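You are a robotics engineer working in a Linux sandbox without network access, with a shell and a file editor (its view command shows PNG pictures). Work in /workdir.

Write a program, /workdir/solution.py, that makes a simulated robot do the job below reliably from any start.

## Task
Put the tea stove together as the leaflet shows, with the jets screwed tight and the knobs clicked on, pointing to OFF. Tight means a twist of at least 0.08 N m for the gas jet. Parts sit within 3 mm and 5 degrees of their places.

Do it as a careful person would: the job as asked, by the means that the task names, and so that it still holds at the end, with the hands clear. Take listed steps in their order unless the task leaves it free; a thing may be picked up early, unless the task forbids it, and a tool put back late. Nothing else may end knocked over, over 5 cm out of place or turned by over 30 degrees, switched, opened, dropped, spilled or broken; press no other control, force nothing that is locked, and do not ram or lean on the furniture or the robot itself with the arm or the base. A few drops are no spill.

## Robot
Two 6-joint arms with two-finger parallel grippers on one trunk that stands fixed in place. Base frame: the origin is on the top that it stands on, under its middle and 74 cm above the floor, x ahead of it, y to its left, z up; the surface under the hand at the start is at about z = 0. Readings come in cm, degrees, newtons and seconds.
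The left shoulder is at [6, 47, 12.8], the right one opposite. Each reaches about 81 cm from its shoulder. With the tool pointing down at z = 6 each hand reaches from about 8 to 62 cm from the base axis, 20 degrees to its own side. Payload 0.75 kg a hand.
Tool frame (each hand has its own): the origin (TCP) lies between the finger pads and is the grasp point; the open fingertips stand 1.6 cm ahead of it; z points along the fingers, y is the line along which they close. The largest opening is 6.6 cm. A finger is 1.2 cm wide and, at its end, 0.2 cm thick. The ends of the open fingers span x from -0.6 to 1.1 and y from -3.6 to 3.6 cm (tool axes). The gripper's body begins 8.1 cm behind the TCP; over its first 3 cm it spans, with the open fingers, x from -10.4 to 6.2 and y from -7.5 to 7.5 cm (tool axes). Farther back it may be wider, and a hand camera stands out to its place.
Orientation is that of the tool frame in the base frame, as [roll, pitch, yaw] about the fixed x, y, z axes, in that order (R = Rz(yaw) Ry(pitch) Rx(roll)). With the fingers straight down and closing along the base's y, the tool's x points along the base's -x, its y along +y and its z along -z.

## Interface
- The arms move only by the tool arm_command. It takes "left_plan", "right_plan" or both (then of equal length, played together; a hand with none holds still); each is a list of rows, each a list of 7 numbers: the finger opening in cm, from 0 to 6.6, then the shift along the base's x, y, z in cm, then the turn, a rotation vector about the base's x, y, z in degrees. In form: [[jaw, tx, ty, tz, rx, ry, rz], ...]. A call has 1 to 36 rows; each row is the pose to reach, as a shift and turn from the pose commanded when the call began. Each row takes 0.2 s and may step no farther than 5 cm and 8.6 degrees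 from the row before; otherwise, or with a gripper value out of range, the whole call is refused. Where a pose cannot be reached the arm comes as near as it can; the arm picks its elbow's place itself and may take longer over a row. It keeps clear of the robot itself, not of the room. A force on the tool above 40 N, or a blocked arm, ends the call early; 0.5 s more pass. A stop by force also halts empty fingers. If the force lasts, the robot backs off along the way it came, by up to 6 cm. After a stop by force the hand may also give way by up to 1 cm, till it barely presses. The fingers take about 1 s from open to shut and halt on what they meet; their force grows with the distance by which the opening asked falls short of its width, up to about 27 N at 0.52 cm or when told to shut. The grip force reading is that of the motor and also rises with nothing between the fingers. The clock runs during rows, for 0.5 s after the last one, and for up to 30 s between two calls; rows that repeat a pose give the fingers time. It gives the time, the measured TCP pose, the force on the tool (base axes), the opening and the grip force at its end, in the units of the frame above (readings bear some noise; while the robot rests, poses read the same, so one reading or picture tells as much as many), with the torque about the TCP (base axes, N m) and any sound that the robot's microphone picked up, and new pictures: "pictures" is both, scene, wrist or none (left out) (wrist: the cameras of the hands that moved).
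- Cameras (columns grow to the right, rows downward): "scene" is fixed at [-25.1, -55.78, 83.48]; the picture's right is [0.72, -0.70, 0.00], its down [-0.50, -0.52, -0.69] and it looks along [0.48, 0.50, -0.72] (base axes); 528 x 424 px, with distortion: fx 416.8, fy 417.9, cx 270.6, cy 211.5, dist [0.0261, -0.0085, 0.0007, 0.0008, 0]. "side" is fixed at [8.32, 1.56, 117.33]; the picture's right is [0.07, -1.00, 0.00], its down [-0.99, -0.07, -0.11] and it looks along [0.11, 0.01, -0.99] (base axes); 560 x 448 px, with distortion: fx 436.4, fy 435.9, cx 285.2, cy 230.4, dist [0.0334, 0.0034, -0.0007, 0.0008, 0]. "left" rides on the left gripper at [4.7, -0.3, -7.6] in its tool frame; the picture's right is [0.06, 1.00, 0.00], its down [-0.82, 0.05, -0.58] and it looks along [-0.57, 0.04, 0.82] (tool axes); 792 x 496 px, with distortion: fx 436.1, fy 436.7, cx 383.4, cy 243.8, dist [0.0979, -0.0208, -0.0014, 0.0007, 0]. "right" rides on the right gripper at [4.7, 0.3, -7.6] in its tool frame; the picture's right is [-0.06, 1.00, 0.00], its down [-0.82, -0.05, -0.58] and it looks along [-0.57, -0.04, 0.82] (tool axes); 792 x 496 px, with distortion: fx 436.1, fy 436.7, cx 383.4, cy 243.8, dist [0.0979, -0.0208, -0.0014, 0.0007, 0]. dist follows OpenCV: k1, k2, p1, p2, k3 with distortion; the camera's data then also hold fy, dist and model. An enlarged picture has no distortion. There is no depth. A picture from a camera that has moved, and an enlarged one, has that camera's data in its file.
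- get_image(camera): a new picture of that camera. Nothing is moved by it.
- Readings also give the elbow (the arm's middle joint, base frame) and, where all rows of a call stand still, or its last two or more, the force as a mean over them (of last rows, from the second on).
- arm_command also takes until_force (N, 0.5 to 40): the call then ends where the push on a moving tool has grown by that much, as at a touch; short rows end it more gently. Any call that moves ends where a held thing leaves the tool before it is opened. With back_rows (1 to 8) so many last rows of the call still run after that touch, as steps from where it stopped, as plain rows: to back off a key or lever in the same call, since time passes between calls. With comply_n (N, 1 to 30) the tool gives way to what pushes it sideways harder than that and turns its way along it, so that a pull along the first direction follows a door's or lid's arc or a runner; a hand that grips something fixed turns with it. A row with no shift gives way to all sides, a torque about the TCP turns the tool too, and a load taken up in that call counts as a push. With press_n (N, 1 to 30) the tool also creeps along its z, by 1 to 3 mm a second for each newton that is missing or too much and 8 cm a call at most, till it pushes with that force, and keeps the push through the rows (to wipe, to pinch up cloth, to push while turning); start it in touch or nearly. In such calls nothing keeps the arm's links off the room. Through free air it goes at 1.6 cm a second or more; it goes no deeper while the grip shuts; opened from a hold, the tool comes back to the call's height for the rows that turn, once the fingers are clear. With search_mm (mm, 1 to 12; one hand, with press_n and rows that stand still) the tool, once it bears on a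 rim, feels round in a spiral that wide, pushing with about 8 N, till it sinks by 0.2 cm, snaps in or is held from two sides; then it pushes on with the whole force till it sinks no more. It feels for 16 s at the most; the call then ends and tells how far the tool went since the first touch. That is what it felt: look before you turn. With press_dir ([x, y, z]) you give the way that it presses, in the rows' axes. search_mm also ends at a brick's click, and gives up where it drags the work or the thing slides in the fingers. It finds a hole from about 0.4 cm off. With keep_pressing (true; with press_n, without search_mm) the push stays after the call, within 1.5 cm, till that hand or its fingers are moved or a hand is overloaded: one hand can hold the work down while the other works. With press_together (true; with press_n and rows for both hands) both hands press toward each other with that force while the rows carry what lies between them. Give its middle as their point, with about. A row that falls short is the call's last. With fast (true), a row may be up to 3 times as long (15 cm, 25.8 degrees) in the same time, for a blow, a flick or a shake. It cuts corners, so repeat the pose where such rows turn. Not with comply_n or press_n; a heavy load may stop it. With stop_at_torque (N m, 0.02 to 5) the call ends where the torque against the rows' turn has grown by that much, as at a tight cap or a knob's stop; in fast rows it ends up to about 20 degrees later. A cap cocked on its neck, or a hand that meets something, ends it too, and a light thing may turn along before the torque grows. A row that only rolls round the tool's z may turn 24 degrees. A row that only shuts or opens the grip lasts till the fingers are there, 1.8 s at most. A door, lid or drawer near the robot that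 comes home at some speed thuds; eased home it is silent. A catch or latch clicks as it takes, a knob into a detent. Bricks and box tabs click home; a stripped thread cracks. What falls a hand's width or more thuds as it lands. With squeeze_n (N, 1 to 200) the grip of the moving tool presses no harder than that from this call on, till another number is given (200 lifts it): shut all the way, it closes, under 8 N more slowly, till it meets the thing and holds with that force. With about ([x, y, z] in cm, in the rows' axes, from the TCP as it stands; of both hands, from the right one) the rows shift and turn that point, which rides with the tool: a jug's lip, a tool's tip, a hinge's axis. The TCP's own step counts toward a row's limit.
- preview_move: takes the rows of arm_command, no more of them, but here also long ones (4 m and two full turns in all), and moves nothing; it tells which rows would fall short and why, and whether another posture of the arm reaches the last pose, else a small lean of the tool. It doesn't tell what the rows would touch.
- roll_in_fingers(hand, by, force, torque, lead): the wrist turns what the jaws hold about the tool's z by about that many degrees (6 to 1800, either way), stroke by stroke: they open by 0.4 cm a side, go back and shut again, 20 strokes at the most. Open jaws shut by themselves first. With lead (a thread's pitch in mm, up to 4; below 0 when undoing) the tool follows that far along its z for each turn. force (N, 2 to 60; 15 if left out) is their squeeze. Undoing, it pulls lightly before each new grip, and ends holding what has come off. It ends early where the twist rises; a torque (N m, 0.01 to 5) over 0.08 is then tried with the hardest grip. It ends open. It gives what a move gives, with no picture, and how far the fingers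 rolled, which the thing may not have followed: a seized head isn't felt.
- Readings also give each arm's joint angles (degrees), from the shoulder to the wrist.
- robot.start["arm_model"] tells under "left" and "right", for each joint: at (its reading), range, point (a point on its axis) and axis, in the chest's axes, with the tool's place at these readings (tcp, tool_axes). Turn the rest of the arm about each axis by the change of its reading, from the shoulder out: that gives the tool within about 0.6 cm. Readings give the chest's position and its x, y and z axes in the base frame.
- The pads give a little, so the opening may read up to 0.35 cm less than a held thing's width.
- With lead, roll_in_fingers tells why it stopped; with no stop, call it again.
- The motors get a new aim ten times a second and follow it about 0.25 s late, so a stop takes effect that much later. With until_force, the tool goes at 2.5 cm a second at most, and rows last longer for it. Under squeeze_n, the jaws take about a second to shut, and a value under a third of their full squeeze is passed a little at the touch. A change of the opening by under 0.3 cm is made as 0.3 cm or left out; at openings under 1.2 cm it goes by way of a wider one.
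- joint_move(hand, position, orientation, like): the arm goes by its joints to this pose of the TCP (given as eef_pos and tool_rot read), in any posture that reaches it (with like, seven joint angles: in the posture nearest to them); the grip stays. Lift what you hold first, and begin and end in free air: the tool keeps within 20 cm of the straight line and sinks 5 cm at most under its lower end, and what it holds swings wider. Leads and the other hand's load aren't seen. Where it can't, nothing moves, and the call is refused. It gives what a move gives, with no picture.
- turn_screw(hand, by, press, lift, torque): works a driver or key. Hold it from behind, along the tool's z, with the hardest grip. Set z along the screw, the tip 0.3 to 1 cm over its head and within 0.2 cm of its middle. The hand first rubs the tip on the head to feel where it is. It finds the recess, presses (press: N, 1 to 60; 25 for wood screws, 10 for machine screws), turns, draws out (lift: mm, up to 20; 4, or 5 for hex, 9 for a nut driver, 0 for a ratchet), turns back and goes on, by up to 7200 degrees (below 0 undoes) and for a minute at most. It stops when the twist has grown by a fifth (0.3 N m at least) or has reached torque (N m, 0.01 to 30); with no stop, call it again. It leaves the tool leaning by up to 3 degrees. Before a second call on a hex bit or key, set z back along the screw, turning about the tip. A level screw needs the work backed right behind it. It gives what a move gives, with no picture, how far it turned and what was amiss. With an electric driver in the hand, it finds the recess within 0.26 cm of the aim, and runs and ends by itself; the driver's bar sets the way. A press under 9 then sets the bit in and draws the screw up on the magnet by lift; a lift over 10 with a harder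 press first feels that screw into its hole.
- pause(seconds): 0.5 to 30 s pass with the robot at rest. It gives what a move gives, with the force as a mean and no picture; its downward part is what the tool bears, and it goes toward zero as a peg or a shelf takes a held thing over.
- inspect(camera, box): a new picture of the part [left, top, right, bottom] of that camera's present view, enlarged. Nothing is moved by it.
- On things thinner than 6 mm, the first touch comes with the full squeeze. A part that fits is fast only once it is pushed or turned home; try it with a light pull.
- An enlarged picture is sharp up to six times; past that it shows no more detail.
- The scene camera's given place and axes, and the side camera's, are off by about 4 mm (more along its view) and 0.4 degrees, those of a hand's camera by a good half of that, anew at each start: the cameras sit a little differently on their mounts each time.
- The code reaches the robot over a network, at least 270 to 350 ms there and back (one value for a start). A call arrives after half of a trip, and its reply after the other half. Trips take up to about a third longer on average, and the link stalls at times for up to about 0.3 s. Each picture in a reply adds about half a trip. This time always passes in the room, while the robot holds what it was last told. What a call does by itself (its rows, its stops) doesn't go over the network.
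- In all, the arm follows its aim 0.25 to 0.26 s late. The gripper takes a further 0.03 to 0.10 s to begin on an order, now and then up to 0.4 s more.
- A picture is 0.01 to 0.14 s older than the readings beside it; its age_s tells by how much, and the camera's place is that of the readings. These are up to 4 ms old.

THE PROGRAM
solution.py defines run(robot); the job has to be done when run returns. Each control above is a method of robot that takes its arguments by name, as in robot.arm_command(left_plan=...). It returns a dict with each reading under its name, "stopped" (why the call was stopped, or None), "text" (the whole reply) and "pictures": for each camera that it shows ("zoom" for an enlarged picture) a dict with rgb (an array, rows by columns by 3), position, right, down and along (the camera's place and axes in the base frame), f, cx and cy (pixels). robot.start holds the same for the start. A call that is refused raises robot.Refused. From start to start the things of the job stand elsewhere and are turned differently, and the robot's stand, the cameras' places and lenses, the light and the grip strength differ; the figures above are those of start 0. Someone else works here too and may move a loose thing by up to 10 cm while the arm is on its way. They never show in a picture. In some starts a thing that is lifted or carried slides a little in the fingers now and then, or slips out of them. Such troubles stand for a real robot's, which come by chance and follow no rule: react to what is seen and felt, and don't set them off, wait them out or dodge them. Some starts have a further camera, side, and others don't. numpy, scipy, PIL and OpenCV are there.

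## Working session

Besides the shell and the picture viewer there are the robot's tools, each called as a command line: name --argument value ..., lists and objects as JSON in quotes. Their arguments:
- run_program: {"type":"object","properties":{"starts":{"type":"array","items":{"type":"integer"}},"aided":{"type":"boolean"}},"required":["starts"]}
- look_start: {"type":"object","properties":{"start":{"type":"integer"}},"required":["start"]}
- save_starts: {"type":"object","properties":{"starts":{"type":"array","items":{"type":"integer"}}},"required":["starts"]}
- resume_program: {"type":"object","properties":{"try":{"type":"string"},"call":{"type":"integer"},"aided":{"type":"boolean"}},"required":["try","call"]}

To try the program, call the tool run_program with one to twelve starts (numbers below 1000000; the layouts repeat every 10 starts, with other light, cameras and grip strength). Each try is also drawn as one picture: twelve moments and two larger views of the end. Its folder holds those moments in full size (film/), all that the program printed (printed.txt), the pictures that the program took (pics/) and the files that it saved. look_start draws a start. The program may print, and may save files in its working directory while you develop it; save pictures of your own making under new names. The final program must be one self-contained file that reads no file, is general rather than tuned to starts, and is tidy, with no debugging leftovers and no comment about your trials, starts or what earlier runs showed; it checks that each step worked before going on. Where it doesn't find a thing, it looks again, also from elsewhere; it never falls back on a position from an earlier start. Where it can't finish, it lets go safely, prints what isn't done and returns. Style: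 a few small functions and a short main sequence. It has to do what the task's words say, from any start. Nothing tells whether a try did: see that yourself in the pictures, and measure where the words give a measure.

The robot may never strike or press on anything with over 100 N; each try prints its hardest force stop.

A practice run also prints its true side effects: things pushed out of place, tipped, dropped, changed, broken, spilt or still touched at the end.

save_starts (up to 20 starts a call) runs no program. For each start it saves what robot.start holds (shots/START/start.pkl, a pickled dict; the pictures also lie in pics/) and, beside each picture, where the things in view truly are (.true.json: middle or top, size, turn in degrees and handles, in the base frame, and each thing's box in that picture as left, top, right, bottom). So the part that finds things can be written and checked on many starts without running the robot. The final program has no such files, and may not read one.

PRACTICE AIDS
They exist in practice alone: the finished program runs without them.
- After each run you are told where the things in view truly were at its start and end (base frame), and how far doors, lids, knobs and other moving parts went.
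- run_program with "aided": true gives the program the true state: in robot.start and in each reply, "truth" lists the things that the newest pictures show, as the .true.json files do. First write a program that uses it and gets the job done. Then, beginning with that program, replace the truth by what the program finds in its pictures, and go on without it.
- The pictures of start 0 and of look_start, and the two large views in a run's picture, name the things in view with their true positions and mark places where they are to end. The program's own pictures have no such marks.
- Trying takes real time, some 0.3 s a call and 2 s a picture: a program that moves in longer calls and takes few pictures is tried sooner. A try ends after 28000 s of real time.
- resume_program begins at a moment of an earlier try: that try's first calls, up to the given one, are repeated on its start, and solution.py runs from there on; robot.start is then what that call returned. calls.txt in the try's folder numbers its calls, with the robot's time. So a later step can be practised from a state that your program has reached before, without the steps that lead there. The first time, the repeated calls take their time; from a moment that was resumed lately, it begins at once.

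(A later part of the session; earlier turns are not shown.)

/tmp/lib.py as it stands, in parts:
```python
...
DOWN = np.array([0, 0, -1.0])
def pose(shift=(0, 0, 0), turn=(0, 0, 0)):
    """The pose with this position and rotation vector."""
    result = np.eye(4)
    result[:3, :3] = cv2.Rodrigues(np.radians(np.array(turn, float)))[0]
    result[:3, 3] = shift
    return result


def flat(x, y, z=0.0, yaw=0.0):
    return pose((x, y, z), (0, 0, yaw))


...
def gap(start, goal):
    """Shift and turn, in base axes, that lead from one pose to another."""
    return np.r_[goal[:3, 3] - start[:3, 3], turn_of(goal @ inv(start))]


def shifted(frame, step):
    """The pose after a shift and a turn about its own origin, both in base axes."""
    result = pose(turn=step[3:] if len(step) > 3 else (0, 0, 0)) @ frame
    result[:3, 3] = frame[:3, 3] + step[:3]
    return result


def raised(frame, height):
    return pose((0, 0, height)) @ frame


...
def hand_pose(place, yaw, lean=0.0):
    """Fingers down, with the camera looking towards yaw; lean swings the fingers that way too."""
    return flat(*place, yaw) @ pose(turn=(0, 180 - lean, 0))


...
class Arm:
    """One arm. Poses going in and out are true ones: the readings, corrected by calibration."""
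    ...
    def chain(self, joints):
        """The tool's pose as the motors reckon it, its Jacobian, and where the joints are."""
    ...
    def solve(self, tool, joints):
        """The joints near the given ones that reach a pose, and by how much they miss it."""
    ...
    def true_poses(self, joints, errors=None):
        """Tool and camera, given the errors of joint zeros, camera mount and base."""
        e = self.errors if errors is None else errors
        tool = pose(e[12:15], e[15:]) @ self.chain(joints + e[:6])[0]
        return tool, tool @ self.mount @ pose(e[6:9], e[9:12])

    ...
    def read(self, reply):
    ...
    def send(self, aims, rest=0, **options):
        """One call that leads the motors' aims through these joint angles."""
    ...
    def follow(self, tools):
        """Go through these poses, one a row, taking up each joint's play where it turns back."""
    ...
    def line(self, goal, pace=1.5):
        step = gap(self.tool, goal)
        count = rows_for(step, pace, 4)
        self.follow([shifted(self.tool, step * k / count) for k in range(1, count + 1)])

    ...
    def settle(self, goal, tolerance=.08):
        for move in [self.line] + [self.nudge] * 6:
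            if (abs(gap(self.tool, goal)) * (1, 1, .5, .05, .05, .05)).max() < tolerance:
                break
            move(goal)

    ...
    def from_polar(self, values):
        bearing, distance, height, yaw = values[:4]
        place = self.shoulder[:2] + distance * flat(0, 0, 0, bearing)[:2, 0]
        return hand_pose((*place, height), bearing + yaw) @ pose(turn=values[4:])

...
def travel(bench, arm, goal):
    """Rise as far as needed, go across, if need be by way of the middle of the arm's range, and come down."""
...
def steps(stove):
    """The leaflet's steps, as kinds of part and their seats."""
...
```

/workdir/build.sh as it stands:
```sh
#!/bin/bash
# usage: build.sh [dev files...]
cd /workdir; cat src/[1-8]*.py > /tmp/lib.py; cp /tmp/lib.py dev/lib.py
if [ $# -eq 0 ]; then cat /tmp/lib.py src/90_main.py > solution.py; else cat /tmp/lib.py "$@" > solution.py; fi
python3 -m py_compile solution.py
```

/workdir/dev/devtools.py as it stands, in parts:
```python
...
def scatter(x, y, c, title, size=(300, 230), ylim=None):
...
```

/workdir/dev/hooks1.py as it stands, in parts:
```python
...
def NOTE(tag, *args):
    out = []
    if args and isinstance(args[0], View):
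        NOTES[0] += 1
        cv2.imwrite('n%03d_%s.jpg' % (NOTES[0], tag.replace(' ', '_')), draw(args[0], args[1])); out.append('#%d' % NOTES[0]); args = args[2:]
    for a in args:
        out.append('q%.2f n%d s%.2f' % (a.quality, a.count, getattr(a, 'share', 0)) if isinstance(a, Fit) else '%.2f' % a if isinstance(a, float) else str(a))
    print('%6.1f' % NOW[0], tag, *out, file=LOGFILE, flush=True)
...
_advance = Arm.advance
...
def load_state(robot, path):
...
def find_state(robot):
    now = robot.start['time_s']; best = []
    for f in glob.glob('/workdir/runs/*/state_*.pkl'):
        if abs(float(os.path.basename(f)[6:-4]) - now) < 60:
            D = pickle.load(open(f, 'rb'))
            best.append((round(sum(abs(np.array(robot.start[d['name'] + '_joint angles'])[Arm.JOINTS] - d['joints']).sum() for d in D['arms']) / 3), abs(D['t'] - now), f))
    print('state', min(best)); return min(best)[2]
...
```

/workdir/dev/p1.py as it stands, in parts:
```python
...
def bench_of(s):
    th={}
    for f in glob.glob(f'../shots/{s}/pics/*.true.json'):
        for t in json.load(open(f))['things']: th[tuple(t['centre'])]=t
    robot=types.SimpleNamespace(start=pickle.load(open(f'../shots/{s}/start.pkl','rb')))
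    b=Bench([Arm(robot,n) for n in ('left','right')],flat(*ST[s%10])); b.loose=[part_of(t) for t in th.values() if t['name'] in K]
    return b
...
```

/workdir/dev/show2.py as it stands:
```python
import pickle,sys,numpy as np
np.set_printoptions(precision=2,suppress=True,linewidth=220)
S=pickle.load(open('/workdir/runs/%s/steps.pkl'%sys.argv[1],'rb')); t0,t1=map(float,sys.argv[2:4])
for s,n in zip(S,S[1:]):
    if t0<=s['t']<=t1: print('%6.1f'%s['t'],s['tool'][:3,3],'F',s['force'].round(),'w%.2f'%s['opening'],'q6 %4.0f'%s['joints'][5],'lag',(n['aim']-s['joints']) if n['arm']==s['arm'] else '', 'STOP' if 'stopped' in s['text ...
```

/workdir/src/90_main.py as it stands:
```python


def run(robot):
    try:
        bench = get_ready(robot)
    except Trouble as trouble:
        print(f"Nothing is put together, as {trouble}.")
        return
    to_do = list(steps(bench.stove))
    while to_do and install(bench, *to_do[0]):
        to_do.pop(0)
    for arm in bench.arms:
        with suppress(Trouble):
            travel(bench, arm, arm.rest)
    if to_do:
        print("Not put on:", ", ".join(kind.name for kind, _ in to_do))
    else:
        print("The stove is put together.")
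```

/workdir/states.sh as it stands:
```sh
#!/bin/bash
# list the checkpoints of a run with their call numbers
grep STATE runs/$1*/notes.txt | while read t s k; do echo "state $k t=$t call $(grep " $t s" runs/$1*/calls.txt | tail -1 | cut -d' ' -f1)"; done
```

View /tmp/a.png

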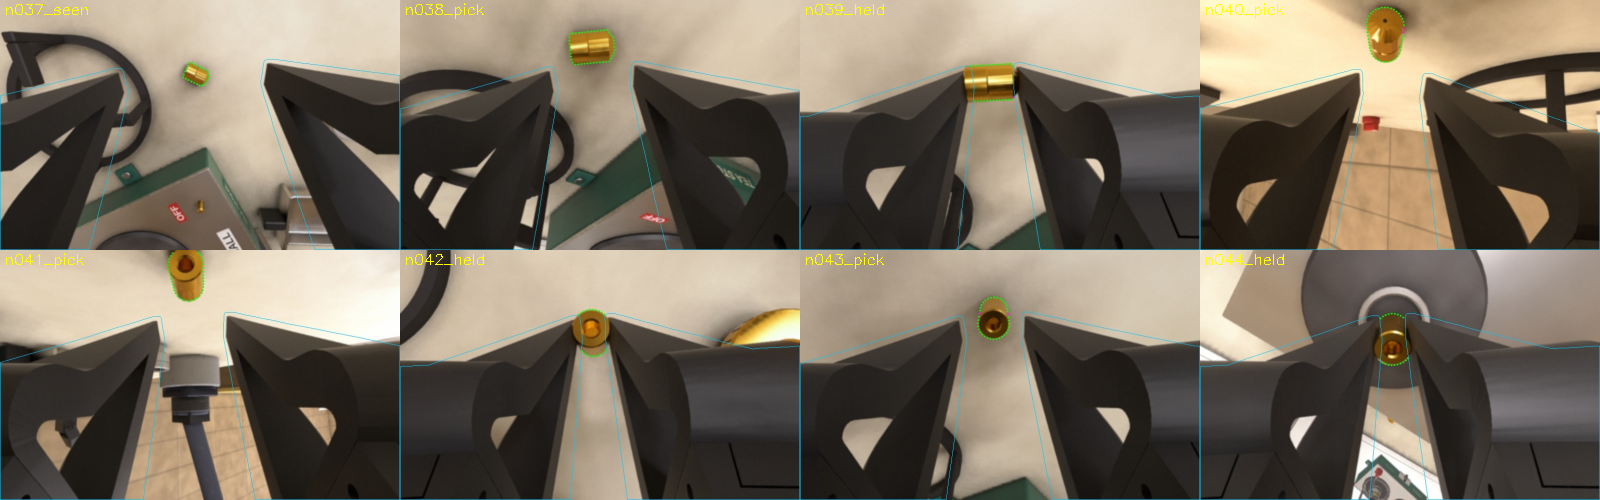

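```bash
cd /workdir; sed -n '/^ 513.7/,/^ 590.0/p' runs/040_start47/notes.txt | cut -c1-170; python3 dev/show2.py 040_start47 509 592 | cut -c1-130 | awk 'NR<=6 || NR%2==0' | head -44
```

```text
 513.7   adv [-0.01  0.   -0.22 -0.24 -0.62  0.11] 1.11:1 1.08:-4 0.66:1 0.57:2 0.24:-2 0.23:3 0.22:-9
 520.0   twist 154.84 1.48 False
 520.0 stroke 176.28 False [-0.01  0.24 -0.62] 1.48
 534.7   shut [0.01 0.06 0.24] 1.40
 541.8   twist 154.49 1.40 False
 541.8 stroke 309.71 False [ 0.16  0.1  -0.09] 1.40
 554.2 reply stopped in row 2 (left hand): the held thing left the tool; the commanded pose is now the measured one
 554.2 stroke 0.00 False [-0.19 -0.04 -0.89] 0.00
 570.4   shut [ 0.08 -0.06  0.24] 1.40
 577.5   twist 154.72 1.40 False
 577.5 stroke 309.84 False [-0.01 -0.07 -0.17] 1.40
 590.0   shut [-0.16 -0.06  0.16] 0.00
 509.4 [41.3   3.89  8.58] F [ 18. -22.   1.] w1.48 q6   21 lag [-0.12 -1.74 -1.39  0.11  0.55  0.02] 
 510.4 [41.38  3.87  8.48] F [-4.  4.  2.] w1.48 q6   21 lag [-0.08  0.22 -1.79 -0.08  0.76 -0.07] 
 511.5 [41.43  3.86  8.16] F [-13.  16.  -2.] w1.48 q6   21 lag [-0.05 -0.57 -0.24 -0.06  0.01 -0.04] 
 512.7 [41.42  3.88  8.15] F [-0.  0.  3.] w1.48 q6   21 lag [-0.05 -0.77 -0.08 -0.06 -0.2  -0.04] 
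 513.7 [41.43  3.86  8.14] F [ 3. -3. -9.] w1.48 q6   21 lag [ 0.15 -2.26 -0.4   0.06  0.09  0.12] 
 514.8 [41.39  3.87  8.34] F [ 19. -22.   2.] w1.48 q6   21 lag [ 0.13 -1.97 -0.82  0.07  0.22  0.07] 
 520.0 [41.3   3.76  8.66] F [ 13. -16.   2.] w1.48 q6 -155 lag [-0.   -1.95 -0.23  0.06 -0.16 -0.16] 
 523.3 [41.21  3.89  8.57] F [ 18. -22.   1.] w2.98 q6 -155 lag [-0.08 -2.62  0.41  0.   -0.39 -0.25] 
 525.4 [41.3   4.    8.14] F [ 17. -21.   1.] w2.98 q6 -155 lag [-0.18 -2.62  0.53  0.03 -0.53 -0.47] 
 530.5 [41.37  4.16  8.27] F [ 7. -8. -3.] w2.98 q6  154 lag [-0.   -1.93 -0.52 -0.05  0.1   0.53] 
 532.8 [41.3   3.95  7.99] F [ 14. -17.   2.] w2.98 q6  155 lag [ 0.21 -2.57  0.9   0.11 -0.75  0.03] 
 535.8 [41.25  4.01  7.74] F [ 18. -21.   0.] w1.40 q6  155 lag [ 0.19 -2.07 -0.52  0.19  0.22 -0.03] 
 543.5 [41.13  3.85  8.21] F [ 4. -5. -2.] w3.00 q6 -155 lag [ 0.06 -1.8  -0.15  0.02 -0.07 -0.13] 
 545.9 [41.36  4.05  7.82] F [-14.  16.  -3.] w3.00 q6 -155 lag [-0.02 -0.57 -0.53 -0.02 -0.01  0.1 ] 
 551.0 [41.33  4.03  7.74] F [ 6. -7. -4.] w3.00 q6  155 lag [ 0.09 -2.79  0.22 -0.02 -0.38  0.12] 
 554.2 [41.48  4.04  8.93] F [ 7. -8.  3.] w0.00 q6  155 lag [0. 0. 0. 0. 0. 0.] STOP
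 558.2 [41.6   3.88 11.38] F [ 0. -1.  2.] w3.00 q6  155 lag [ 0.02 -1.45  3.99 -0.05 -1.98  0.12] 
 560.4 [41.28  3.92 10.68] F [-4.  4.  1.] w3.00 q6  155 lag [-0.17  0.56  0.26 -0.02  0.14 -0.04] 
 562.6 [41.19  4.1   9.3 ] F [-6.  7.  0.] w3.00 q6  155 lag [-0.13 -0.85  0.32  0.03 -0.26  0.11] 
 564.8 [41.39  4.04 10.51] F [-13.  16.  -4.] w3.00 q6  155 lag [ 0.27 -0.42 -0.76  0.01  0.38  0.32] 
 567.3 [41.24  3.81  8.4 ] F [-14.  17.  -3.] w3.00 q6  155 lag [-0.15 -0.26 -1.13  0.06  0.5  -0.14] 
 570.4 [41.21  4.06  7.8 ] F [ 17. -20.   1.] w1.40 q6  155 lag [-0.16 -2.16 -0.36  0.04 -0.02 -0.22] 
 577.5 [41.3   4.06  8.21] F [ 4. -4. -2.] w1.40 q6 -155 lag [-0.1  -1.94  0.02  0.07 -0.26 -0.28] 
 580.8 [41.26  4.1   8.15] F [-4.  4. -5.] w3.00 q6 -155 lag [-0.12 -1.87 -0.23  0.11 -0.22 -0.3 ] 
 586.0 [41.35  3.96  8.34] F [  9. -11.   3.] w3.00 q6  155 lag [ 0.38 -1.6   0.4  -0.22 -0.5   0.26] 
 588.1 [41.26  3.91  7.91] F [-14.  17.  -3.] w3.00 q6  155 lag [-0.12 -0.34 -0.82 -0.08  0.04 -0.08] 
```

```bash
cd /workdir/dev; cat > t1.py <<'E'
exec(open('p1.py').read().split("if __name__")[0])
import re
def data(R,name):
    s0=int(R.split('start')[-1]); b=bench_of(s0%10); arm=[a for a in b.arms if a.name==name][0]
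    S=[s for s in pickle.load(open(R+'/steps.pkl','rb')) if s['arm']==name and s['t']>100]
    rows=[]
    for p,s,n in zip(S,S[1:],S[2:]):
        if n['t']==s['t'] or 'stopped' in s['text']: continue
        T=np.array(eval(re.search(name+r'_wrist_torque: (\[.*?\])',s['text']).group(1)))
        _,J,_=arm.chain(s['joints']); tau=np.degrees(J[:3]).T@s['force']/100+J[3:].T@T
        rows.append(np.r_[s['joints'],n['aim']-s['joints'],tau,s['joints']-p['joints'],s['t']])
    return np.array(rows),arm
if __name__=='__main__':
    ims=[]
    for R,name in (('../runs/040_start47','left'),('../runs/040_start43','left'),('../runs/040_start45','right')):
        D,arm=data(R,name); q=D[:,:6]; lag=D[:,6:12]; tau=D[:,12:18]; dq=D[:,18:24]; row=[]
        G=np.c_[np.ones(len(q)),np.sin(np.radians(q[:,1]+11)),np.sin(np.radians(q[:,1]+q[:,2]))]
        for j in range(5):
            A=np.c_[tau[:,j],G]; w=np.ones(len(A))
            for _ in range(8):
                c=np.linalg.lstsq(A*w[:,None],lag[:,j]*w,rcond=None)[0]; r=lag[:,j]-A@c; w=1/np.sqrt(1+(r/.05)**2)
            up,dn=tau[dq[:,j]>.3,j],tau[dq[:,j]<-.3,j]
            print(R[-2:],name,j,c.round(3),'mad %.3f'%np.median(abs(r)),'tau+ %.2f±%.2f tau- %.2f±%.2f'%(np.median(up),np.median(abs(up-np.median(up))),np.median(dn),np.median(abs(dn-np.median(dn)))))
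            row.append(scatter(tau[:,j],lag[:,j],G[:,1]+G[:,2],'%s j%d'%(R[-2:],j)))
        ims.append(np.hstack(row))
    cv2.imwrite('/tmp/a.png',np.vstack(ims))
E
python3 t1.py
```

```text
47 left 0 [-0.18 -0.05  0.08  0.02] mad 0.115 tau+ -0.08±0.13 tau- 0.08±0.15
47 left 1 [ 0.    1.43 -0.82 -1.74] mad 0.425 tau+ 0.29±1.15 tau- 0.24±1.26
47 left 2 [-0.14  0.67 -0.02 -1.13] mad 0.226 tau+ -2.24±1.21 tau- 2.58±1.08
47 left 3 [-0.3  -0.01 -0.    0.06] mad 0.099 tau+ -0.06±0.11 tau- 0.08±0.10
47 left 4 [ 0.03 -0.39 -0.13  0.45] mad 0.233 tau+ 0.95±1.76 tau- -0.22±1.40
43 left 0 [-0.1   0.27  0.08 -0.34] mad 0.115 tau+ -0.03±0.22 tau- 0.06±0.20
43 left 1 [-0.11  0.66 -0.48 -1.  ] mad 0.301 tau+ -0.48±0.97 tau- 0.39±1.23
43 left 2 [-0.13  0.81 -0.01 -1.28] mad 0.161 tau+ -1.71±0.73 tau- 3.06±1.19
43 left 3 [-0.07 -0.1  -0.07  0.17] mad 0.106 tau+ -0.03±0.12 tau- 0.03±0.09
43 left 4 [ 0.02 -0.8  -0.23  0.93] mad 0.179 tau+ -0.23±1.40 tau- -0.11±0.36
45 right 0 [-0.3  -0.12  0.    0.11] mad 0.117 tau+ -0.10±0.18 tau- 0.08±0.15
45 right 1 [-0.11  0.33  0.17 -0.91] mad 0.307 tau+ -0.73±0.93 tau- 1.38±1.26
45 right 2 [-0.15  0.9  -0.49 -1.3 ] mad 0.200 tau+ -1.74±0.57 tau- 2.72±1.08
45 right 3 [-0.1  -0.29 -0.17  0.38] mad 0.123 tau+ -0.00±0.12 tau- 0.00±0.11
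45 right 4 [ 0.02 -1.04  0.29  0.99] mad 0.239 tau+ -0.05±1.27 tau- -0.09±0.27
```

View /tmp/a.png

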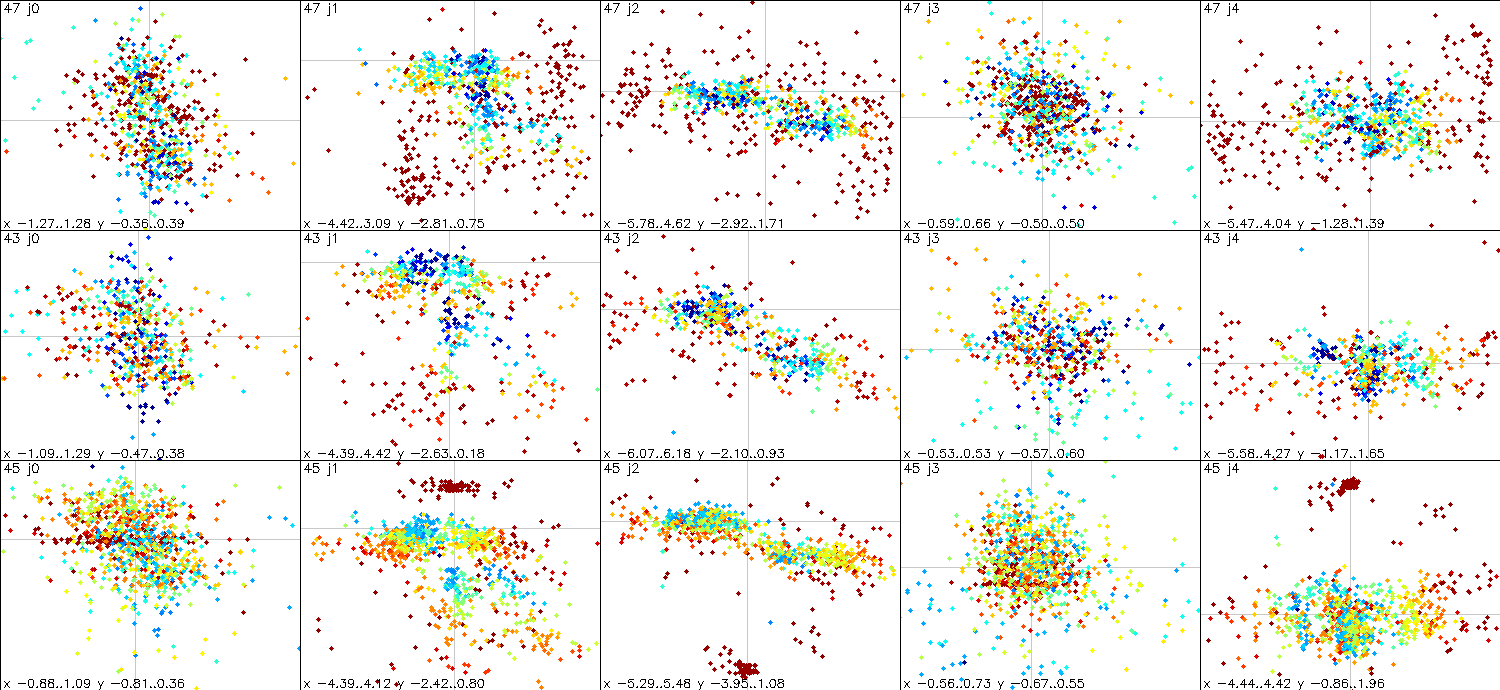

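```bash
cd /workdir/dev; cat > t2.py <<'E'
exec(open('lib.py').read()); exec(open('devtools.py').read())
rows=[]; mv=[]
for R in sorted(glob.glob('../runs/035_*')+glob.glob('../runs/040_*')):
    A=pickle.load(open(R+'/steps.pkl','rb'))
    for name in ('left','right'):
        S=[s for s in A if s['arm']==name and s['t']>100]
        for p,s,n in zip(S,S[1:],S[2:]):
            reach=30.6*np.sin(np.radians(s['joints'][1]+11))+30*np.sin(np.radians(s['joints'][1]+s['joints'][2]))
            if abs(s['joints'][5]-p['joints'][5])>100 and norm(s['tool'][:3,3]-p['tool'][:3,3])<1.5 and 1.2<p['opening']<1.7:
                rows.append((int(R[-2:]),reach,*(s['aim']-p['joints'])[1:3],s['tool'][2,3]-p['tool'][2,3],*(s['joints']-p['joints'])[1:3],norm((s['tool']-p['tool'])[:2,3])))
            d=s['joints']-p['joints']
            if 'stopped' not in s['text'] and abs(d[:5]).max()<3 and s['tool'][2,3]<14: mv.append((reach,*(n['aim']-s['joints'])[1:3],*d[1:3],int(R[-2:])))
D=np.array(rows); M=np.array(mv); print(len(D),len(M))
dn=M[M[:,3]>.12]; up=M[M[:,3]<-.12]; e1=M[M[:,4]>.12]; e2=M[M[:,4]<-.12]
for lo,hi in ((20,35),(35,45),(45,52),(52,56),(56,61)):
    f=lambda X,c:'%.2f±%.2f'%(np.median(x:=X[(X[:,0]>lo)&(X[:,0]<hi),c]),np.median(abs(x-np.median(x))))
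    print(lo,hi,'shoulder down',f(dn,1),'up',f(up,1),'elbow +',f(e1,2),'-',f(e2,2))
print('per run down',[round(float(np.median(dn[(dn[:,5]==k)&(dn[:,0]>40),1])),2) for k in range(30,50)])
cv2.imwrite('/tmp/a.png',np.hstack([scatter(D[:,2],D[:,4],D[:,1],'dz vs shoulder lag',(450,350)),scatter(D[:,3],D[:,6],D[:,1],'elbow turn vs elbow lag',(450,350)),scatter(D[:,1],D[:,7],D[:,2],'lateral vs reach',(450,350))]))
E
python3 t2.py
```

```text
155 13148
20 35 shoulder down -0.13±0.09 up -1.15±0.20 elbow + 0.04±0.10 - -0.75±0.12
35 45 shoulder down -0.26±0.09 up -1.61±0.15 elbow + -0.05±0.13 - -0.79±0.14
45 52 shoulder down -0.37±0.10 up -1.88±0.18 elbow + -0.11±0.17 - -0.84±0.19
52 56 shoulder down -0.50±0.13 up -1.94±0.33 elbow + -0.16±0.27 - -0.86±0.26
56 61 shoulder down -0.51±0.52 up -1.74±0.58 elbow + -0.41±0.63 - -0.88±0.90
per run down [-0.4, -0.4, -0.29, -0.3, -0.36, -0.34, -0.3, -0.34, -0.37, -0.37, -0.37, -0.45, -0.31, -0.32, -0.37, -0.32, -0.29, -0.42, -0.33, -0.35]
```

View /tmp/a.png

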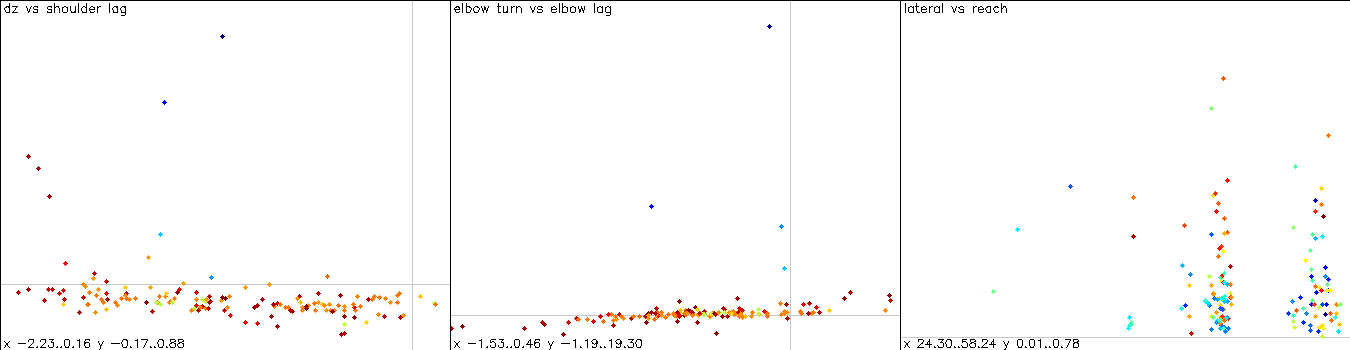

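```bash
cd /workdir; python3 - <<'E'
import pickle,numpy as np
np.set_printoptions(precision=2,suppress=True,linewidth=220)
S=pickle.load(open('/workdir/runs/040_start47/steps.pkl','rb'))
for s,n in zip(S,S[1:]):
    if 543<=s['t']<=570.5: print('%6.1f'%s['t'],s['tool'][:3,3],'q',s['joints'][[1,2,4]],'aim',n['aim'][[1,2,4]],'lag',(n['aim']-s['joints'])[[1,2,4]],'w%.1f'%s['opening'], [l for l in s['text'].split('\n') if not l.startswith(('left','right','chest','time'))])
E
grep -n -E " 55[0-4]\.[0-9] s" runs/040_start47/calls.txt | cut -c1-260
```

```text
 543.5 [41.13  3.85  8.21] q [51.39 36.18 94.69] aim [49.59 36.03 94.63] lag [-1.8  -0.15 -0.07] w3.0 []
 544.8 [41.35  4.07  7.81] q [52.72 34.41 96.07] aim [52.25 33.67 96.18] lag [-0.47 -0.75  0.11] w3.0 []
 545.9 [41.36  4.05  7.82] q [52.83 34.19 96.18] aim [52.25 33.67 96.18] lag [-0.57 -0.53 -0.01] w3.0 []
 549.9 [41.25  4.    7.63] q [52.87 34.47 96.  ] aim [52.25 33.67 96.18] lag [-0.62 -0.81  0.18] w3.0 []
 551.0 [41.33  4.03  7.74] q [52.85 34.3  96.09] aim [50.06 34.52 95.71] lag [-2.79  0.22 -0.38] w3.0 []
 552.2 [41.35  4.02  8.17] q [52.69 33.79 96.54] aim [50.54 33.08 96.73] lag [-2.15 -0.71  0.2 ] w3.0 []
 554.2 [41.48  4.04  8.93] q [52.27 33.13 97.  ] aim [52.27 33.13 97.  ] lag [0. 0. 0.] w0.0 ['stopped in row 2 (left hand): the held thing left the tool; the commanded pose is now the measured one']
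 556.3 [41.55  3.93 11.32] q [ 55.41  22.43 104.47] aim [ 55.59  23.09 104.32] lag [ 0.18  0.66 -0.14] w0.0 []
 558.2 [41.6   3.88 11.38] q [ 57.03  19.1  106.31] aim [ 55.59  23.09 104.32] lag [-1.45  3.99 -1.98] w3.0 []
 559.3 [41.1   4.15 10.48] q [ 52.19  30.29 100.3 ] aim [50.92 31.42 99.92] lag [-1.28  1.13 -0.37] w3.0 []
 560.4 [41.28  3.92 10.68] q [ 53.59  27.23 101.7 ] aim [ 54.15  27.49 101.83] lag [0.56 0.26 0.14] w3.0 []
 561.5 [41.19  4.1   9.32] q [ 55.02  27.09 102.14] aim [ 54.15  27.49 101.83] lag [-0.87  0.4  -0.31] w3.0 []
 562.6 [41.19  4.1   9.3 ] q [ 55.    27.16 102.09] aim [ 54.15  27.49 101.83] lag [-0.85  0.32 -0.26] w3.0 []
 563.8 [41.34  4.15 10.43] q [ 53.83  27.24 102.04] aim [ 51.52  26.91 102.01] lag [-2.31 -0.33 -0.02] w3.0 []
 564.8 [41.39  4.04 10.51] q [ 54.36  26.05 102.52] aim [ 53.94  25.3  102.9 ] lag [-0.42 -0.76  0.38] w3.0 []
 566.2 [41.09  4.06  7.65] q [52.54 35.09 95.97] aim [50.26 34.73 95.92] lag [-2.28 -0.36 -0.05] w3.0 []
 567.3 [41.24  3.81  8.4 ] q [53.25 32.26 97.49] aim [52.99 31.14 97.99] lag [-0.26 -1.13  0.5 ] w3.0 []
 568.4 [41.23  4.03  7.87] q [52.93 33.91 96.61] aim [50.58 34.05 96.28] lag [-2.34  0.14 -0.33] w3.0 []
 570.4 [41.21  4.06  7.8 ] q [52.74 34.41 96.3 ] aim [50.58 34.05 96.28] lag [-2.16 -0.36 -0.02] w1.4 []
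282:282 551.0 s arm_command
283:283 552.2 s arm_command
284:284 554.2 s arm_command
```

```bash
cd /workdir; cp -r src src_v5; cat > dev/exp.py <<'E'

def nudge2(self, goal):
    joints, lead, aim = self.joints, self.lead, self.aim
    weights = np.array([30, 30, 30, 1, 1, 1])
    jacobian = weights[:, None] * self.chain(joints)[1]
    turn = np.linalg.solve(jacobian.T @ jacobian + LAM ** 2 * np.eye(6), jacobian.T @ (weights * gap(self.tool, goal)))
    self.follow([self.true_poses(joints + turn)[0]])
    if REST: self.send([self.aim])
    turned, play = self.joints - joints, self.play(joints)
    lead = lead + self.aim - aim - turned
    self.lead = np.clip(np.where((abs(turned) > .1) & (turned * lead > 0), np.sign(turned), lead), -play, play)
nudge1 = Arm.nudge
def run(robot):
    global LAM, REST
    bench, _ = load_state(robot, find_state(robot)); arm = bench.arms[0]
    rng = np.random.default_rng(0)
    for reach, lean in ((56.4, 0), (58.6, 2.5), (45, 0)):
        base = arm.from_polar(np.r_[-8, reach, 8.1, 0, 0, -lean, 0]) if 0 else hand_pose((*(arm.shoulder[:2] + reach * flat(0, 0, 0, -48)[:2, 0]), 8.1), -48, lean)
        base = shifted(base, np.r_[0, 0, 0]); base = shifted(base, np.r_[(pose(turn=(0, 0, -10))[:3, :3] - np.eye(3)) @ (base[:3, 3] - arm.shoulder), 0, 0, -10])
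        arm.jaw = 1.5; travel(bench, arm, raised(base, 4))
        for name, LAM, REST in (('old', 0, 0), ('.5', .5, 0), ('1', 1., 0)):
            Arm.nudge = nudge1 if name == 'old' else nudge2
            for rep in range(3):
                goal = shifted(base, np.r_[rng.normal(0, .15, 2), .6])
                arm.line(raised(base, 3.5)); n0 = len(STEPLOG)
                arm.settle(raised(goal, 1.65)); n1 = len(STEPLOG); e0 = gap(arm.tool, raised(goal, 1.65))
                _advance(arm, goal, DOWN, 40)
                T = np.array([gap(s['tool'], goal) for s in STEPLOG[n1:]])
                NOTE('T', reach, name, 'settle n%d' % (n1 - n0), '%.2f %.2f' % (norm(e0[:2]), e0[2]), 'lat', ' '.join('%.0f' % (100 * norm(t[:2])) for t in T), '| z', ' '.join('%.2f' % -t[2] for t in T), '| tilt %.1f' % norm(T[-1, 3:5]))
    pickle.dump(STEPLOG, open('steps.pkl', 'wb'))
E
./build.sh dev/hooks1.py dev/exp.py; ./states.sh 040_start47
```

```text
state 0 t=327.1 call 145
state 1 t=1114.2 call 634
```

```bash
cd /workdir && wc -l src/*.py && cat dev/exp.py && cat build.sh && ls runs | tail -15
```

```text
   97 src/10_geometry.py
  164 src/20_shapes.py
  294 src/30_vision.py
  250 src/40_arm.py
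   29 src/50_calib.py
  160 src/60_bench.py
  262 src/70_skills.py
   42 src/80_steps.py
   18 src/90_main.py
 1316 total

def nudge2(self, goal):
    joints, lead, aim = self.joints, self.lead, self.aim
    weights = np.array([30, 30, 30, 1, 1, 1])
    jacobian = weights[:, None] * self.chain(joints)[1]
    turn = np.linalg.solve(jacobian.T @ jacobian + LAM ** 2 * np.eye(6), jacobian.T @ (weights * gap(self.tool, goal)))
    self.follow([self.true_poses(joints + turn)[0]])
    if REST: self.send([self.aim])
    turned, play = self.joints - joints, self.play(joints)
    lead = lead + self.aim - aim - turned
    self.lead = np.clip(np.where((abs(turned) > .1) & (turned * lead > 0), np.sign(turned), lead), -play, play)
nudge1 = Arm.nudge
def run(robot):
    global LAM, REST
    bench, _ = load_state(robot, find_state(robot)); arm = bench.arms[0]
    rng = np.random.default_rng(0)
    for reach, lean in ((56.4, 0), (58.6, 2.5), (45, 0)):
        base = arm.from_polar(np.r_[-8, reach, 8.1, 0, 0, -lean, 0]) if 0 else hand_pose((*(arm.shoulder[:2] + reach * flat(0, 0, 0, -48)[:2, 0]), 8.1), -48, lean)
        base = shifted(base, np.r_[0, 0, 0]); base = shifted(base, np.r_[(pose(turn=(0, 0, -10))[:3, :3] - np.eye(3)) @ (base[:3, 3] - arm.shoulder), 0, 0, -10])
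        arm.jaw = 1.5; travel(bench, arm, raised(base, 4))
        for name, LAM, REST in (('old', 0, 0), ('.5', .5, 0), ('1', 1., 0)):
            Arm.nudge = nudge1 if name == 'old' else nudge2
            for rep in range(3):
                goal = shifted(base, np.r_[rng.normal(0, .15, 2), .6])
                arm.line(raised(base, 3.5)); n0 = len(STEPLOG)
                arm.settle(raised(goal, 1.65)); n1 = len(STEPLOG); e0 = gap(arm.tool, raised(goal, 1.65))
                _advance(arm, goal, DOWN, 40)
                T = np.array([gap(s['tool'], goal) for s in STEPLOG[n1:]])
                NOTE('T', reach, name, 'settle n%d' % (n1 - n0), '%.2f %.2f' % (norm(e0[:2]), e0[2]), 'lat', ' '.join('%.0f' % (100 * norm(t[:2])) for t in T), '| z', ' '.join('%.2f' % -t[2] for t in T), '| tilt %.1f' % norm(T[-1, 3:5]))
    pickle.dump(STEPLOG, open('steps.pkl', 'wb'))
#!/bin/bash
# usage: build.sh [dev files...]
cd /workdir; cat src/[1-8]*.py > /tmp/lib.py; cp /tmp/lib.py dev/lib.py
if [ $# -eq 0 ]; then cat /tmp/lib.py src/90_main.py > solution.py; else cat /tmp/lib.py "$@" > solution.py; fi
python3 -m py_compile solution.py
035_start39
036_start34
037_start37
038_start37
039_start37
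040_start40
040_start41
040_start42
040_start43
040_start44
040_start45
040_start46
040_start47
040_start48
040_start49
```

```bash
cd /workdir && cat src/10_geometry.py src/20_shapes.py
```

```text
"""Put the tea stove together, step by step as its leaflet shows.

Everything is located by fitting the outlines of simple 3-D shapes to the edges in pictures.
Each arm first learns its true kinematics by looking at the stove. Each part is then picked up,
measured in the fingers, steered to its seat under the hand camera, and checked there.
Lengths are in cm and angles in degrees; a pose is a 4 x 4 matrix in the base frame.
"""
import copy
import itertools
from contextlib import suppress
from dataclasses import dataclass

import cv2
import numpy as np
from numpy.linalg import inv, norm
from scipy.optimize import least_squares
from scipy.spatial.transform import Rotation


class Trouble(Exception):
    """A step did not work."""


# ---------------------------------------------------------------- geometry

DOWN = np.array([0, 0, -1.0])


def pose(shift=(0, 0, 0), turn=(0, 0, 0)):
    """The pose with this position and rotation vector."""
    result = np.eye(4)
    result[:3, :3] = cv2.Rodrigues(np.radians(np.array(turn, float)))[0]
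    result[:3, 3] = shift
    return result


def flat(x, y, z=0.0, yaw=0.0):
    return pose((x, y, z), (0, 0, yaw))


def moved(frame, points):
    return np.asarray(points) @ frame[:3, :3].T + frame[:3, 3]


def turn_of(frame):
    return Rotation.from_matrix(frame[:3, :3]).as_rotvec(degrees=True)


def gap(start, goal):
    """Shift and turn, in base axes, that lead from one pose to another."""
    return np.r_[goal[:3, 3] - start[:3, 3], turn_of(goal @ inv(start))]


def shifted(frame, step):
    """The pose after a shift and a turn about its own origin, both in base axes."""
    result = pose(turn=step[3:] if len(step) > 3 else (0, 0, 0)) @ frame
    result[:3, 3] = frame[:3, 3] + step[:3]
    return result


def raised(frame, height):
    return pose((0, 0, height)) @ frame


def apart(first, second):
    """The level distance between two poses."""
    return norm(first[:2, 3] - second[:2, 3])


def heading(vector):
    return np.degrees(np.arctan2(vector[1], vector[0]))


def tilt_of(frame):
    return np.degrees(np.arccos(np.clip(frame[2, 2], -1, 1)))


def wrapped(angle, period=360):
    return (angle + period / 2) % period - period / 2


def hand_pose(place, yaw, lean=0.0):
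    """Fingers down, with the camera looking towards yaw; lean swings the fingers that way too."""
    return flat(*place, yaw) @ pose(turn=(0, 180 - lean, 0))


def box(xs, ys, zs):
    return np.array(list(itertools.product(xs, ys, zs)), float)


def lathe(*profile, at=(0, 0), sides=48):
    """Points of a solid of revolution, from (radius, height) pairs."""
    a = np.linspace(0, 2 * np.pi, sides, endpoint=False)
    return np.vstack([np.c_[at[0] + r * np.cos(a), at[1] + r * np.sin(a), np.full(sides, z)]
                      for r, z in profile])


# ---------------------------------------------------------------- shapes
# A shape is a list of convex pieces (points, contrast, solid). Contrast names what the inside
# has more of than the outside. Solid pieces merge into one outline; the others are markings,
# which face down if they lie at the foot, and else up.

CONTRASTS = {"dark": (-.33, -.33, -.33), "light": (.33, .33, .33), "red": (1, -1, 0),
             "brass": (.5, .5, -1), "any": (0, 0, 0)}
TOP, PLATE = 5.0, 5.52  # heights of the stove's top and of its drip plates
BURNERS = {"large": (2.4, 8.5), "small": (2.4, -8.5)}
SPINDLES = {"large": (-7.6, 14), "small": (-7.6, -14)}
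FINGERTIP = 1.68


def stove_shape():
    pieces = [(box((-10.04, 10.04), (-17.06, 17.06), (TOP - .22, TOP - .03)), "any", False)]
    for size, side in (("large", 1), ("small", -1)):
        burner, spindle = BURNERS[size], SPINDLES[size]
        pieces += [
            (lathe((6.12, TOP), (6.12, TOP + .2), (5.83, PLATE), at=burner), "dark", False),
            (lathe((2.35, PLATE + .51), at=burner), "light", False),
            (lathe((.29, PLATE), (.29, PLATE + .6), (.17, PLATE + .8), at=burner, sides=16), "brass", False),
            (lathe((.28, TOP), (.28, TOP + 1.1), (.18, TOP + 1.2), at=spindle, sides=16), "brass", False),
            (box((-5.5, -4.5), (12.8 * side, 15.2 * side), [TOP + .02]), "red", False),
            (box((-8.7, -7.3), (5 * side, 10 * side), [TOP + .02]), "light", False)]
    return pieces


def support_shape():
    ring = lathe((6.25, 0), (6.25, .8), (7, 0), (7, .8)).reshape(4, 48, 3)
    pieces = [np.roll(ring, -k, axis=1)[:, :3].reshape(-1, 3) for k in range(0, 48, 2)]
    for turn in range(0, 360, 90):
        pieces += [moved(flat(0, 0, 0, turn), box(xs, (-.36, .36), (low, 6.58)))
                   for xs, low in (((6.33, 6.97), .1), ((3.33, 6.9), 5.3))]
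    return [(points, "dark", True) for points in pieces]


def fingers(opening):
    """The shape of the fingers in the tool's frame."""
    y = opening / 2 - .05
    hull = np.vstack([box((-.15, .9), (y, y + .25), [1.7]), box((-2.7, 2.3), (y + .3, y + 2.7), [-4.5])])
    slide = box((-2, 2.3), (y + 2, y + 4.3), (-4.2, -6))
    return [(points * (1, side, 1), "dark", True) for points in (hull, slide) for side in (1, -1)]


def hand_points(opening):
    """Points over the fingers and the camera's line of sight, and over the rail, camera and housings."""
    hull, _, slide, _ = (points for points, _, _ in fingers(opening))
    finger = np.vstack([*np.linspace(*np.split(hull, 2), 6), slide[::2]])
    body = [box((-2, 2), np.linspace(-7.7, 7.7, 9), [-7.1]), box([5.2], (-1, 1), [-7.2]), box([6.3], (-1, 1), [-8.4]),
            box((-10.4, -8), (-2.3, 0, 2.3), [-9.5]), box([-11.5], (-2.3, 2.3), (-12, -14)),
            box((-4, 4), (-3, 3), (-12, -16, -21))]
    return np.vstack([finger, finger * (1, -1, 1), np.linspace((1.5, 0, -2.5), (4, 0, -6.5), 4)]), np.vstack(body)


def lowest(shape, frame):
    return min(moved(frame, points)[:, 2].min() for points, _, _ in shape)


STOVE = stove_shape()
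STOVE_BODY = [(box((-10.9, 10.1), (-17.1, 17.1), (0, TOP + .3)), "any", True)]


# ---------------------------------------------------------------- parts

@dataclass(eq=False)
class Kind:
    """A kind of part, in a frame with its origin at the foot and z up."""
    name: str
    shape: list
    bulk: list     # upright cylinders (x, y, top, radius) that contain it
    cue: tuple     # to spot it: a map, its ring there, a ring round that, and the height at which it shows
    turns: int     # how often it looks the same in a full turn
    width: float   # between the fingers
    entry: float   # how deep it goes into its seat
    seating: list  # tool poses in which it can be put into its seat
    carrying: list  # further tool poses, for moving it about the table
    tipped: tuple = ()  # for a round part: how it rests on its side, and on its head

    @property
    def points(self):
        return np.vstack([points for points, _, solid in self.shape if solid])

    def span(self, hold):
        """How wide it is between the fingers; a lying jet can be taken by its ends too."""
        return self.points[:, 2].max() if abs(hold[2, 1]) > .7 else self.width

    def opening(self, hold=np.eye(4)):
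        return min(self.span(hold) + 1.5, 6.6)

    @property
    def spins(self):
        return np.array([flat(0, 0, 0, 360 * k / self.turns) for k in range(self.turns)])


@dataclass(eq=False)
class Part:
    kind: Kind
    pose: np.ndarray
    quality: float = 1.0

    @property
    def middle(self):
        points = self.kind.points
        return moved(self.pose, (points.min(axis=0) + points.max(axis=0)) / 2)


def grasps(point, depth, leans, yaws=(0,), ahead=.3):
    """Tool poses with a point between the pads, depth behind the fingertips."""
    return [hand_pose(point, yaw, lean) @ pose((-ahead, 0, depth - FINGERTIP + .005 * -abs(lean)))
            for lean in leans for yaw in yaws]


def tipped(radius, top):
    return pose((-top / 2, 0, radius), (0, 90, 0)), pose((0, 0, top), (0, 180, 0))


def round_kind(name, shape, radius, top, cue, entry, hold, depth):
    """A round part. Only one with markings shows which way up it is, and can be righted if it falls over."""
    rests = () if all(solid for _, _, solid in shape) else tipped(radius, top)
    on_head = [inv(rest) @ tool for rest in rests[1:] for tool in grasps((0, 0, max(top - hold, .9)), .55, (48, -42))]
    return Kind(name, shape, [(0, 0, top, radius)], cue, 24, 2 * radius, entry, grasps((0, 0, hold), depth, (0, 12, 24)),
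                grasps((0, 0, hold), depth, (-42, -20, 35, 48)) + on_head, rests)


def rings(*profile):
    return [(lathe(ring), "any", False) for ring in profile]


def crown_kind(size, r, depth):
    shape = [(lathe((1.56, 0), (1.68, .12), (1.68, .8)), "brass", True),
             (lathe((r - .08, .8), (r, .88), (r, 1.9), (r - .1, 2)), "brass", True), *rings((1.24, 2), (1.18, 0), (1.58, 0))]
    return round_kind(size + " flame crown", shape, r, 2, ("brass", 1.3, r, r + 1, r + 2, 1.6), .8, 1.35, depth)


def cap_kind(size, r):
    shape = [(lathe((1, 0), (1.14, .6), sides=16), "dark", True), (lathe((r, .6), (r, 1.5), (r - .45, 1.8)), "dark", True)]
    return round_kind(size + " burner cap", shape, r, 1.8, ("dark", 0, r - .2, r + 1, r + 2, 1.1), .6, 1.1, .5)


JET = Kind("gas jet", [(lathe((.73, 0), (.8, .07), (.8, 2), (.37, 2.31), sides=24), "brass", True)],
           [(0, 0, 2.3, 1)], ("brass", 0, .8, 1.9, 2.7, .8), 24, 1.6, .75,
           grasps((0, 0, 1.55), .95, (0, 2.5, 4), ahead=.1),
           grasps((0, 0, 1.25), .6, (48, -42))
           + [inv(tipped(.8, 2.3)[0]) @ tool for tool in grasps((0, 0, .8), .5, (0, 25), range(0, 360, 90))],
           tipped(.8, 2.3))
CUP = round_kind("mixer cup", [(lathe((1.64, 0), (1.79, .15), (2.35, 1.3), (2.35, 2.9), (2.27, 3)), "any", True),
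                               *rings((1.86, 2.95), (.95, 2.13), (1.68, 0), (1.14, 0))],
                 2.35, 3, ("edges", .6, 2.4, 3.8, 4.8, 2.3), .5, 2, .9)
CROWNS = {"large": crown_kind("large", 2.92, .8), "small": crown_kind("small", 2.22, .55)}
CAPS = {"large": cap_kind("large", 2.8), "small": cap_kind("small", 2.15)}
SUPPORT = Kind("pan support", support_shape(),
               [(0, 0, .8, 7)] + [(r * x, r * y, 6.6, .6) for r in (3.8, 5.1, 6.4) for x, y in ((1, 0), (0, 1), (-1, 0), (0, -1))],
               ("dark", 6.3, 6.9, 7.7, 8.7, .4), 4, .72, .5,
               grasps((-4.6, 0, 5.9), 1, (0, 15, 28)), grasps((-4.6, 0, 5.9), 1, [-15]))
KNOB = Kind("gas knob", [(lathe((1.67, 0), (1.67, 1.2)), "red", True), (box((-1.62, 1.62), (-.57, .57), (1.2, 2.58)), "red", True),
                         (box((.41, 1.64), (-.16, .16), [2.61]), "light", False)],
            [(0, 0, 2.6, 1.7)], ("red", 0, 1.5, 2.6, 3.4, 1.2), 1, 1.18, 1.2,
            grasps((0, 0, 1.9), .62, [0], (0, 180)), grasps((0, 0, 1.9), .5, (-20, 20, 35, 46), (0, 180)))
PAN = Kind("spill pan", [(box((0, 9.05), (-3.29, 3.29), (0, 1.8)), "any", True), (box((-.31, 0), (-4, 4), (0, 2.6)), "any", True),
                         (box((-2.73, -.31), (-.55, .55), (.3, 2.5)), "dark", True)],
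           [(x, y, 2.6, 1.9) for x in (1, 4.5, 7.7) for y in (-2.2, 2.2)] + [(-1.5, 0, 2.6, 1.3)],
           ("dark", 0, .7, 2.2, 3, 1.6), 1, 1.1, 9.05,
           grasps((-1.7, 0, 1.5), .8, (15, 25)), grasps((-1.7, 0, 1.5), .8, (0, -15), (0, 180)))
KINDS = [SUPPORT, *CAPS.values(), *CROWNS.values(), KNOB, JET, PAN, CUP]
```

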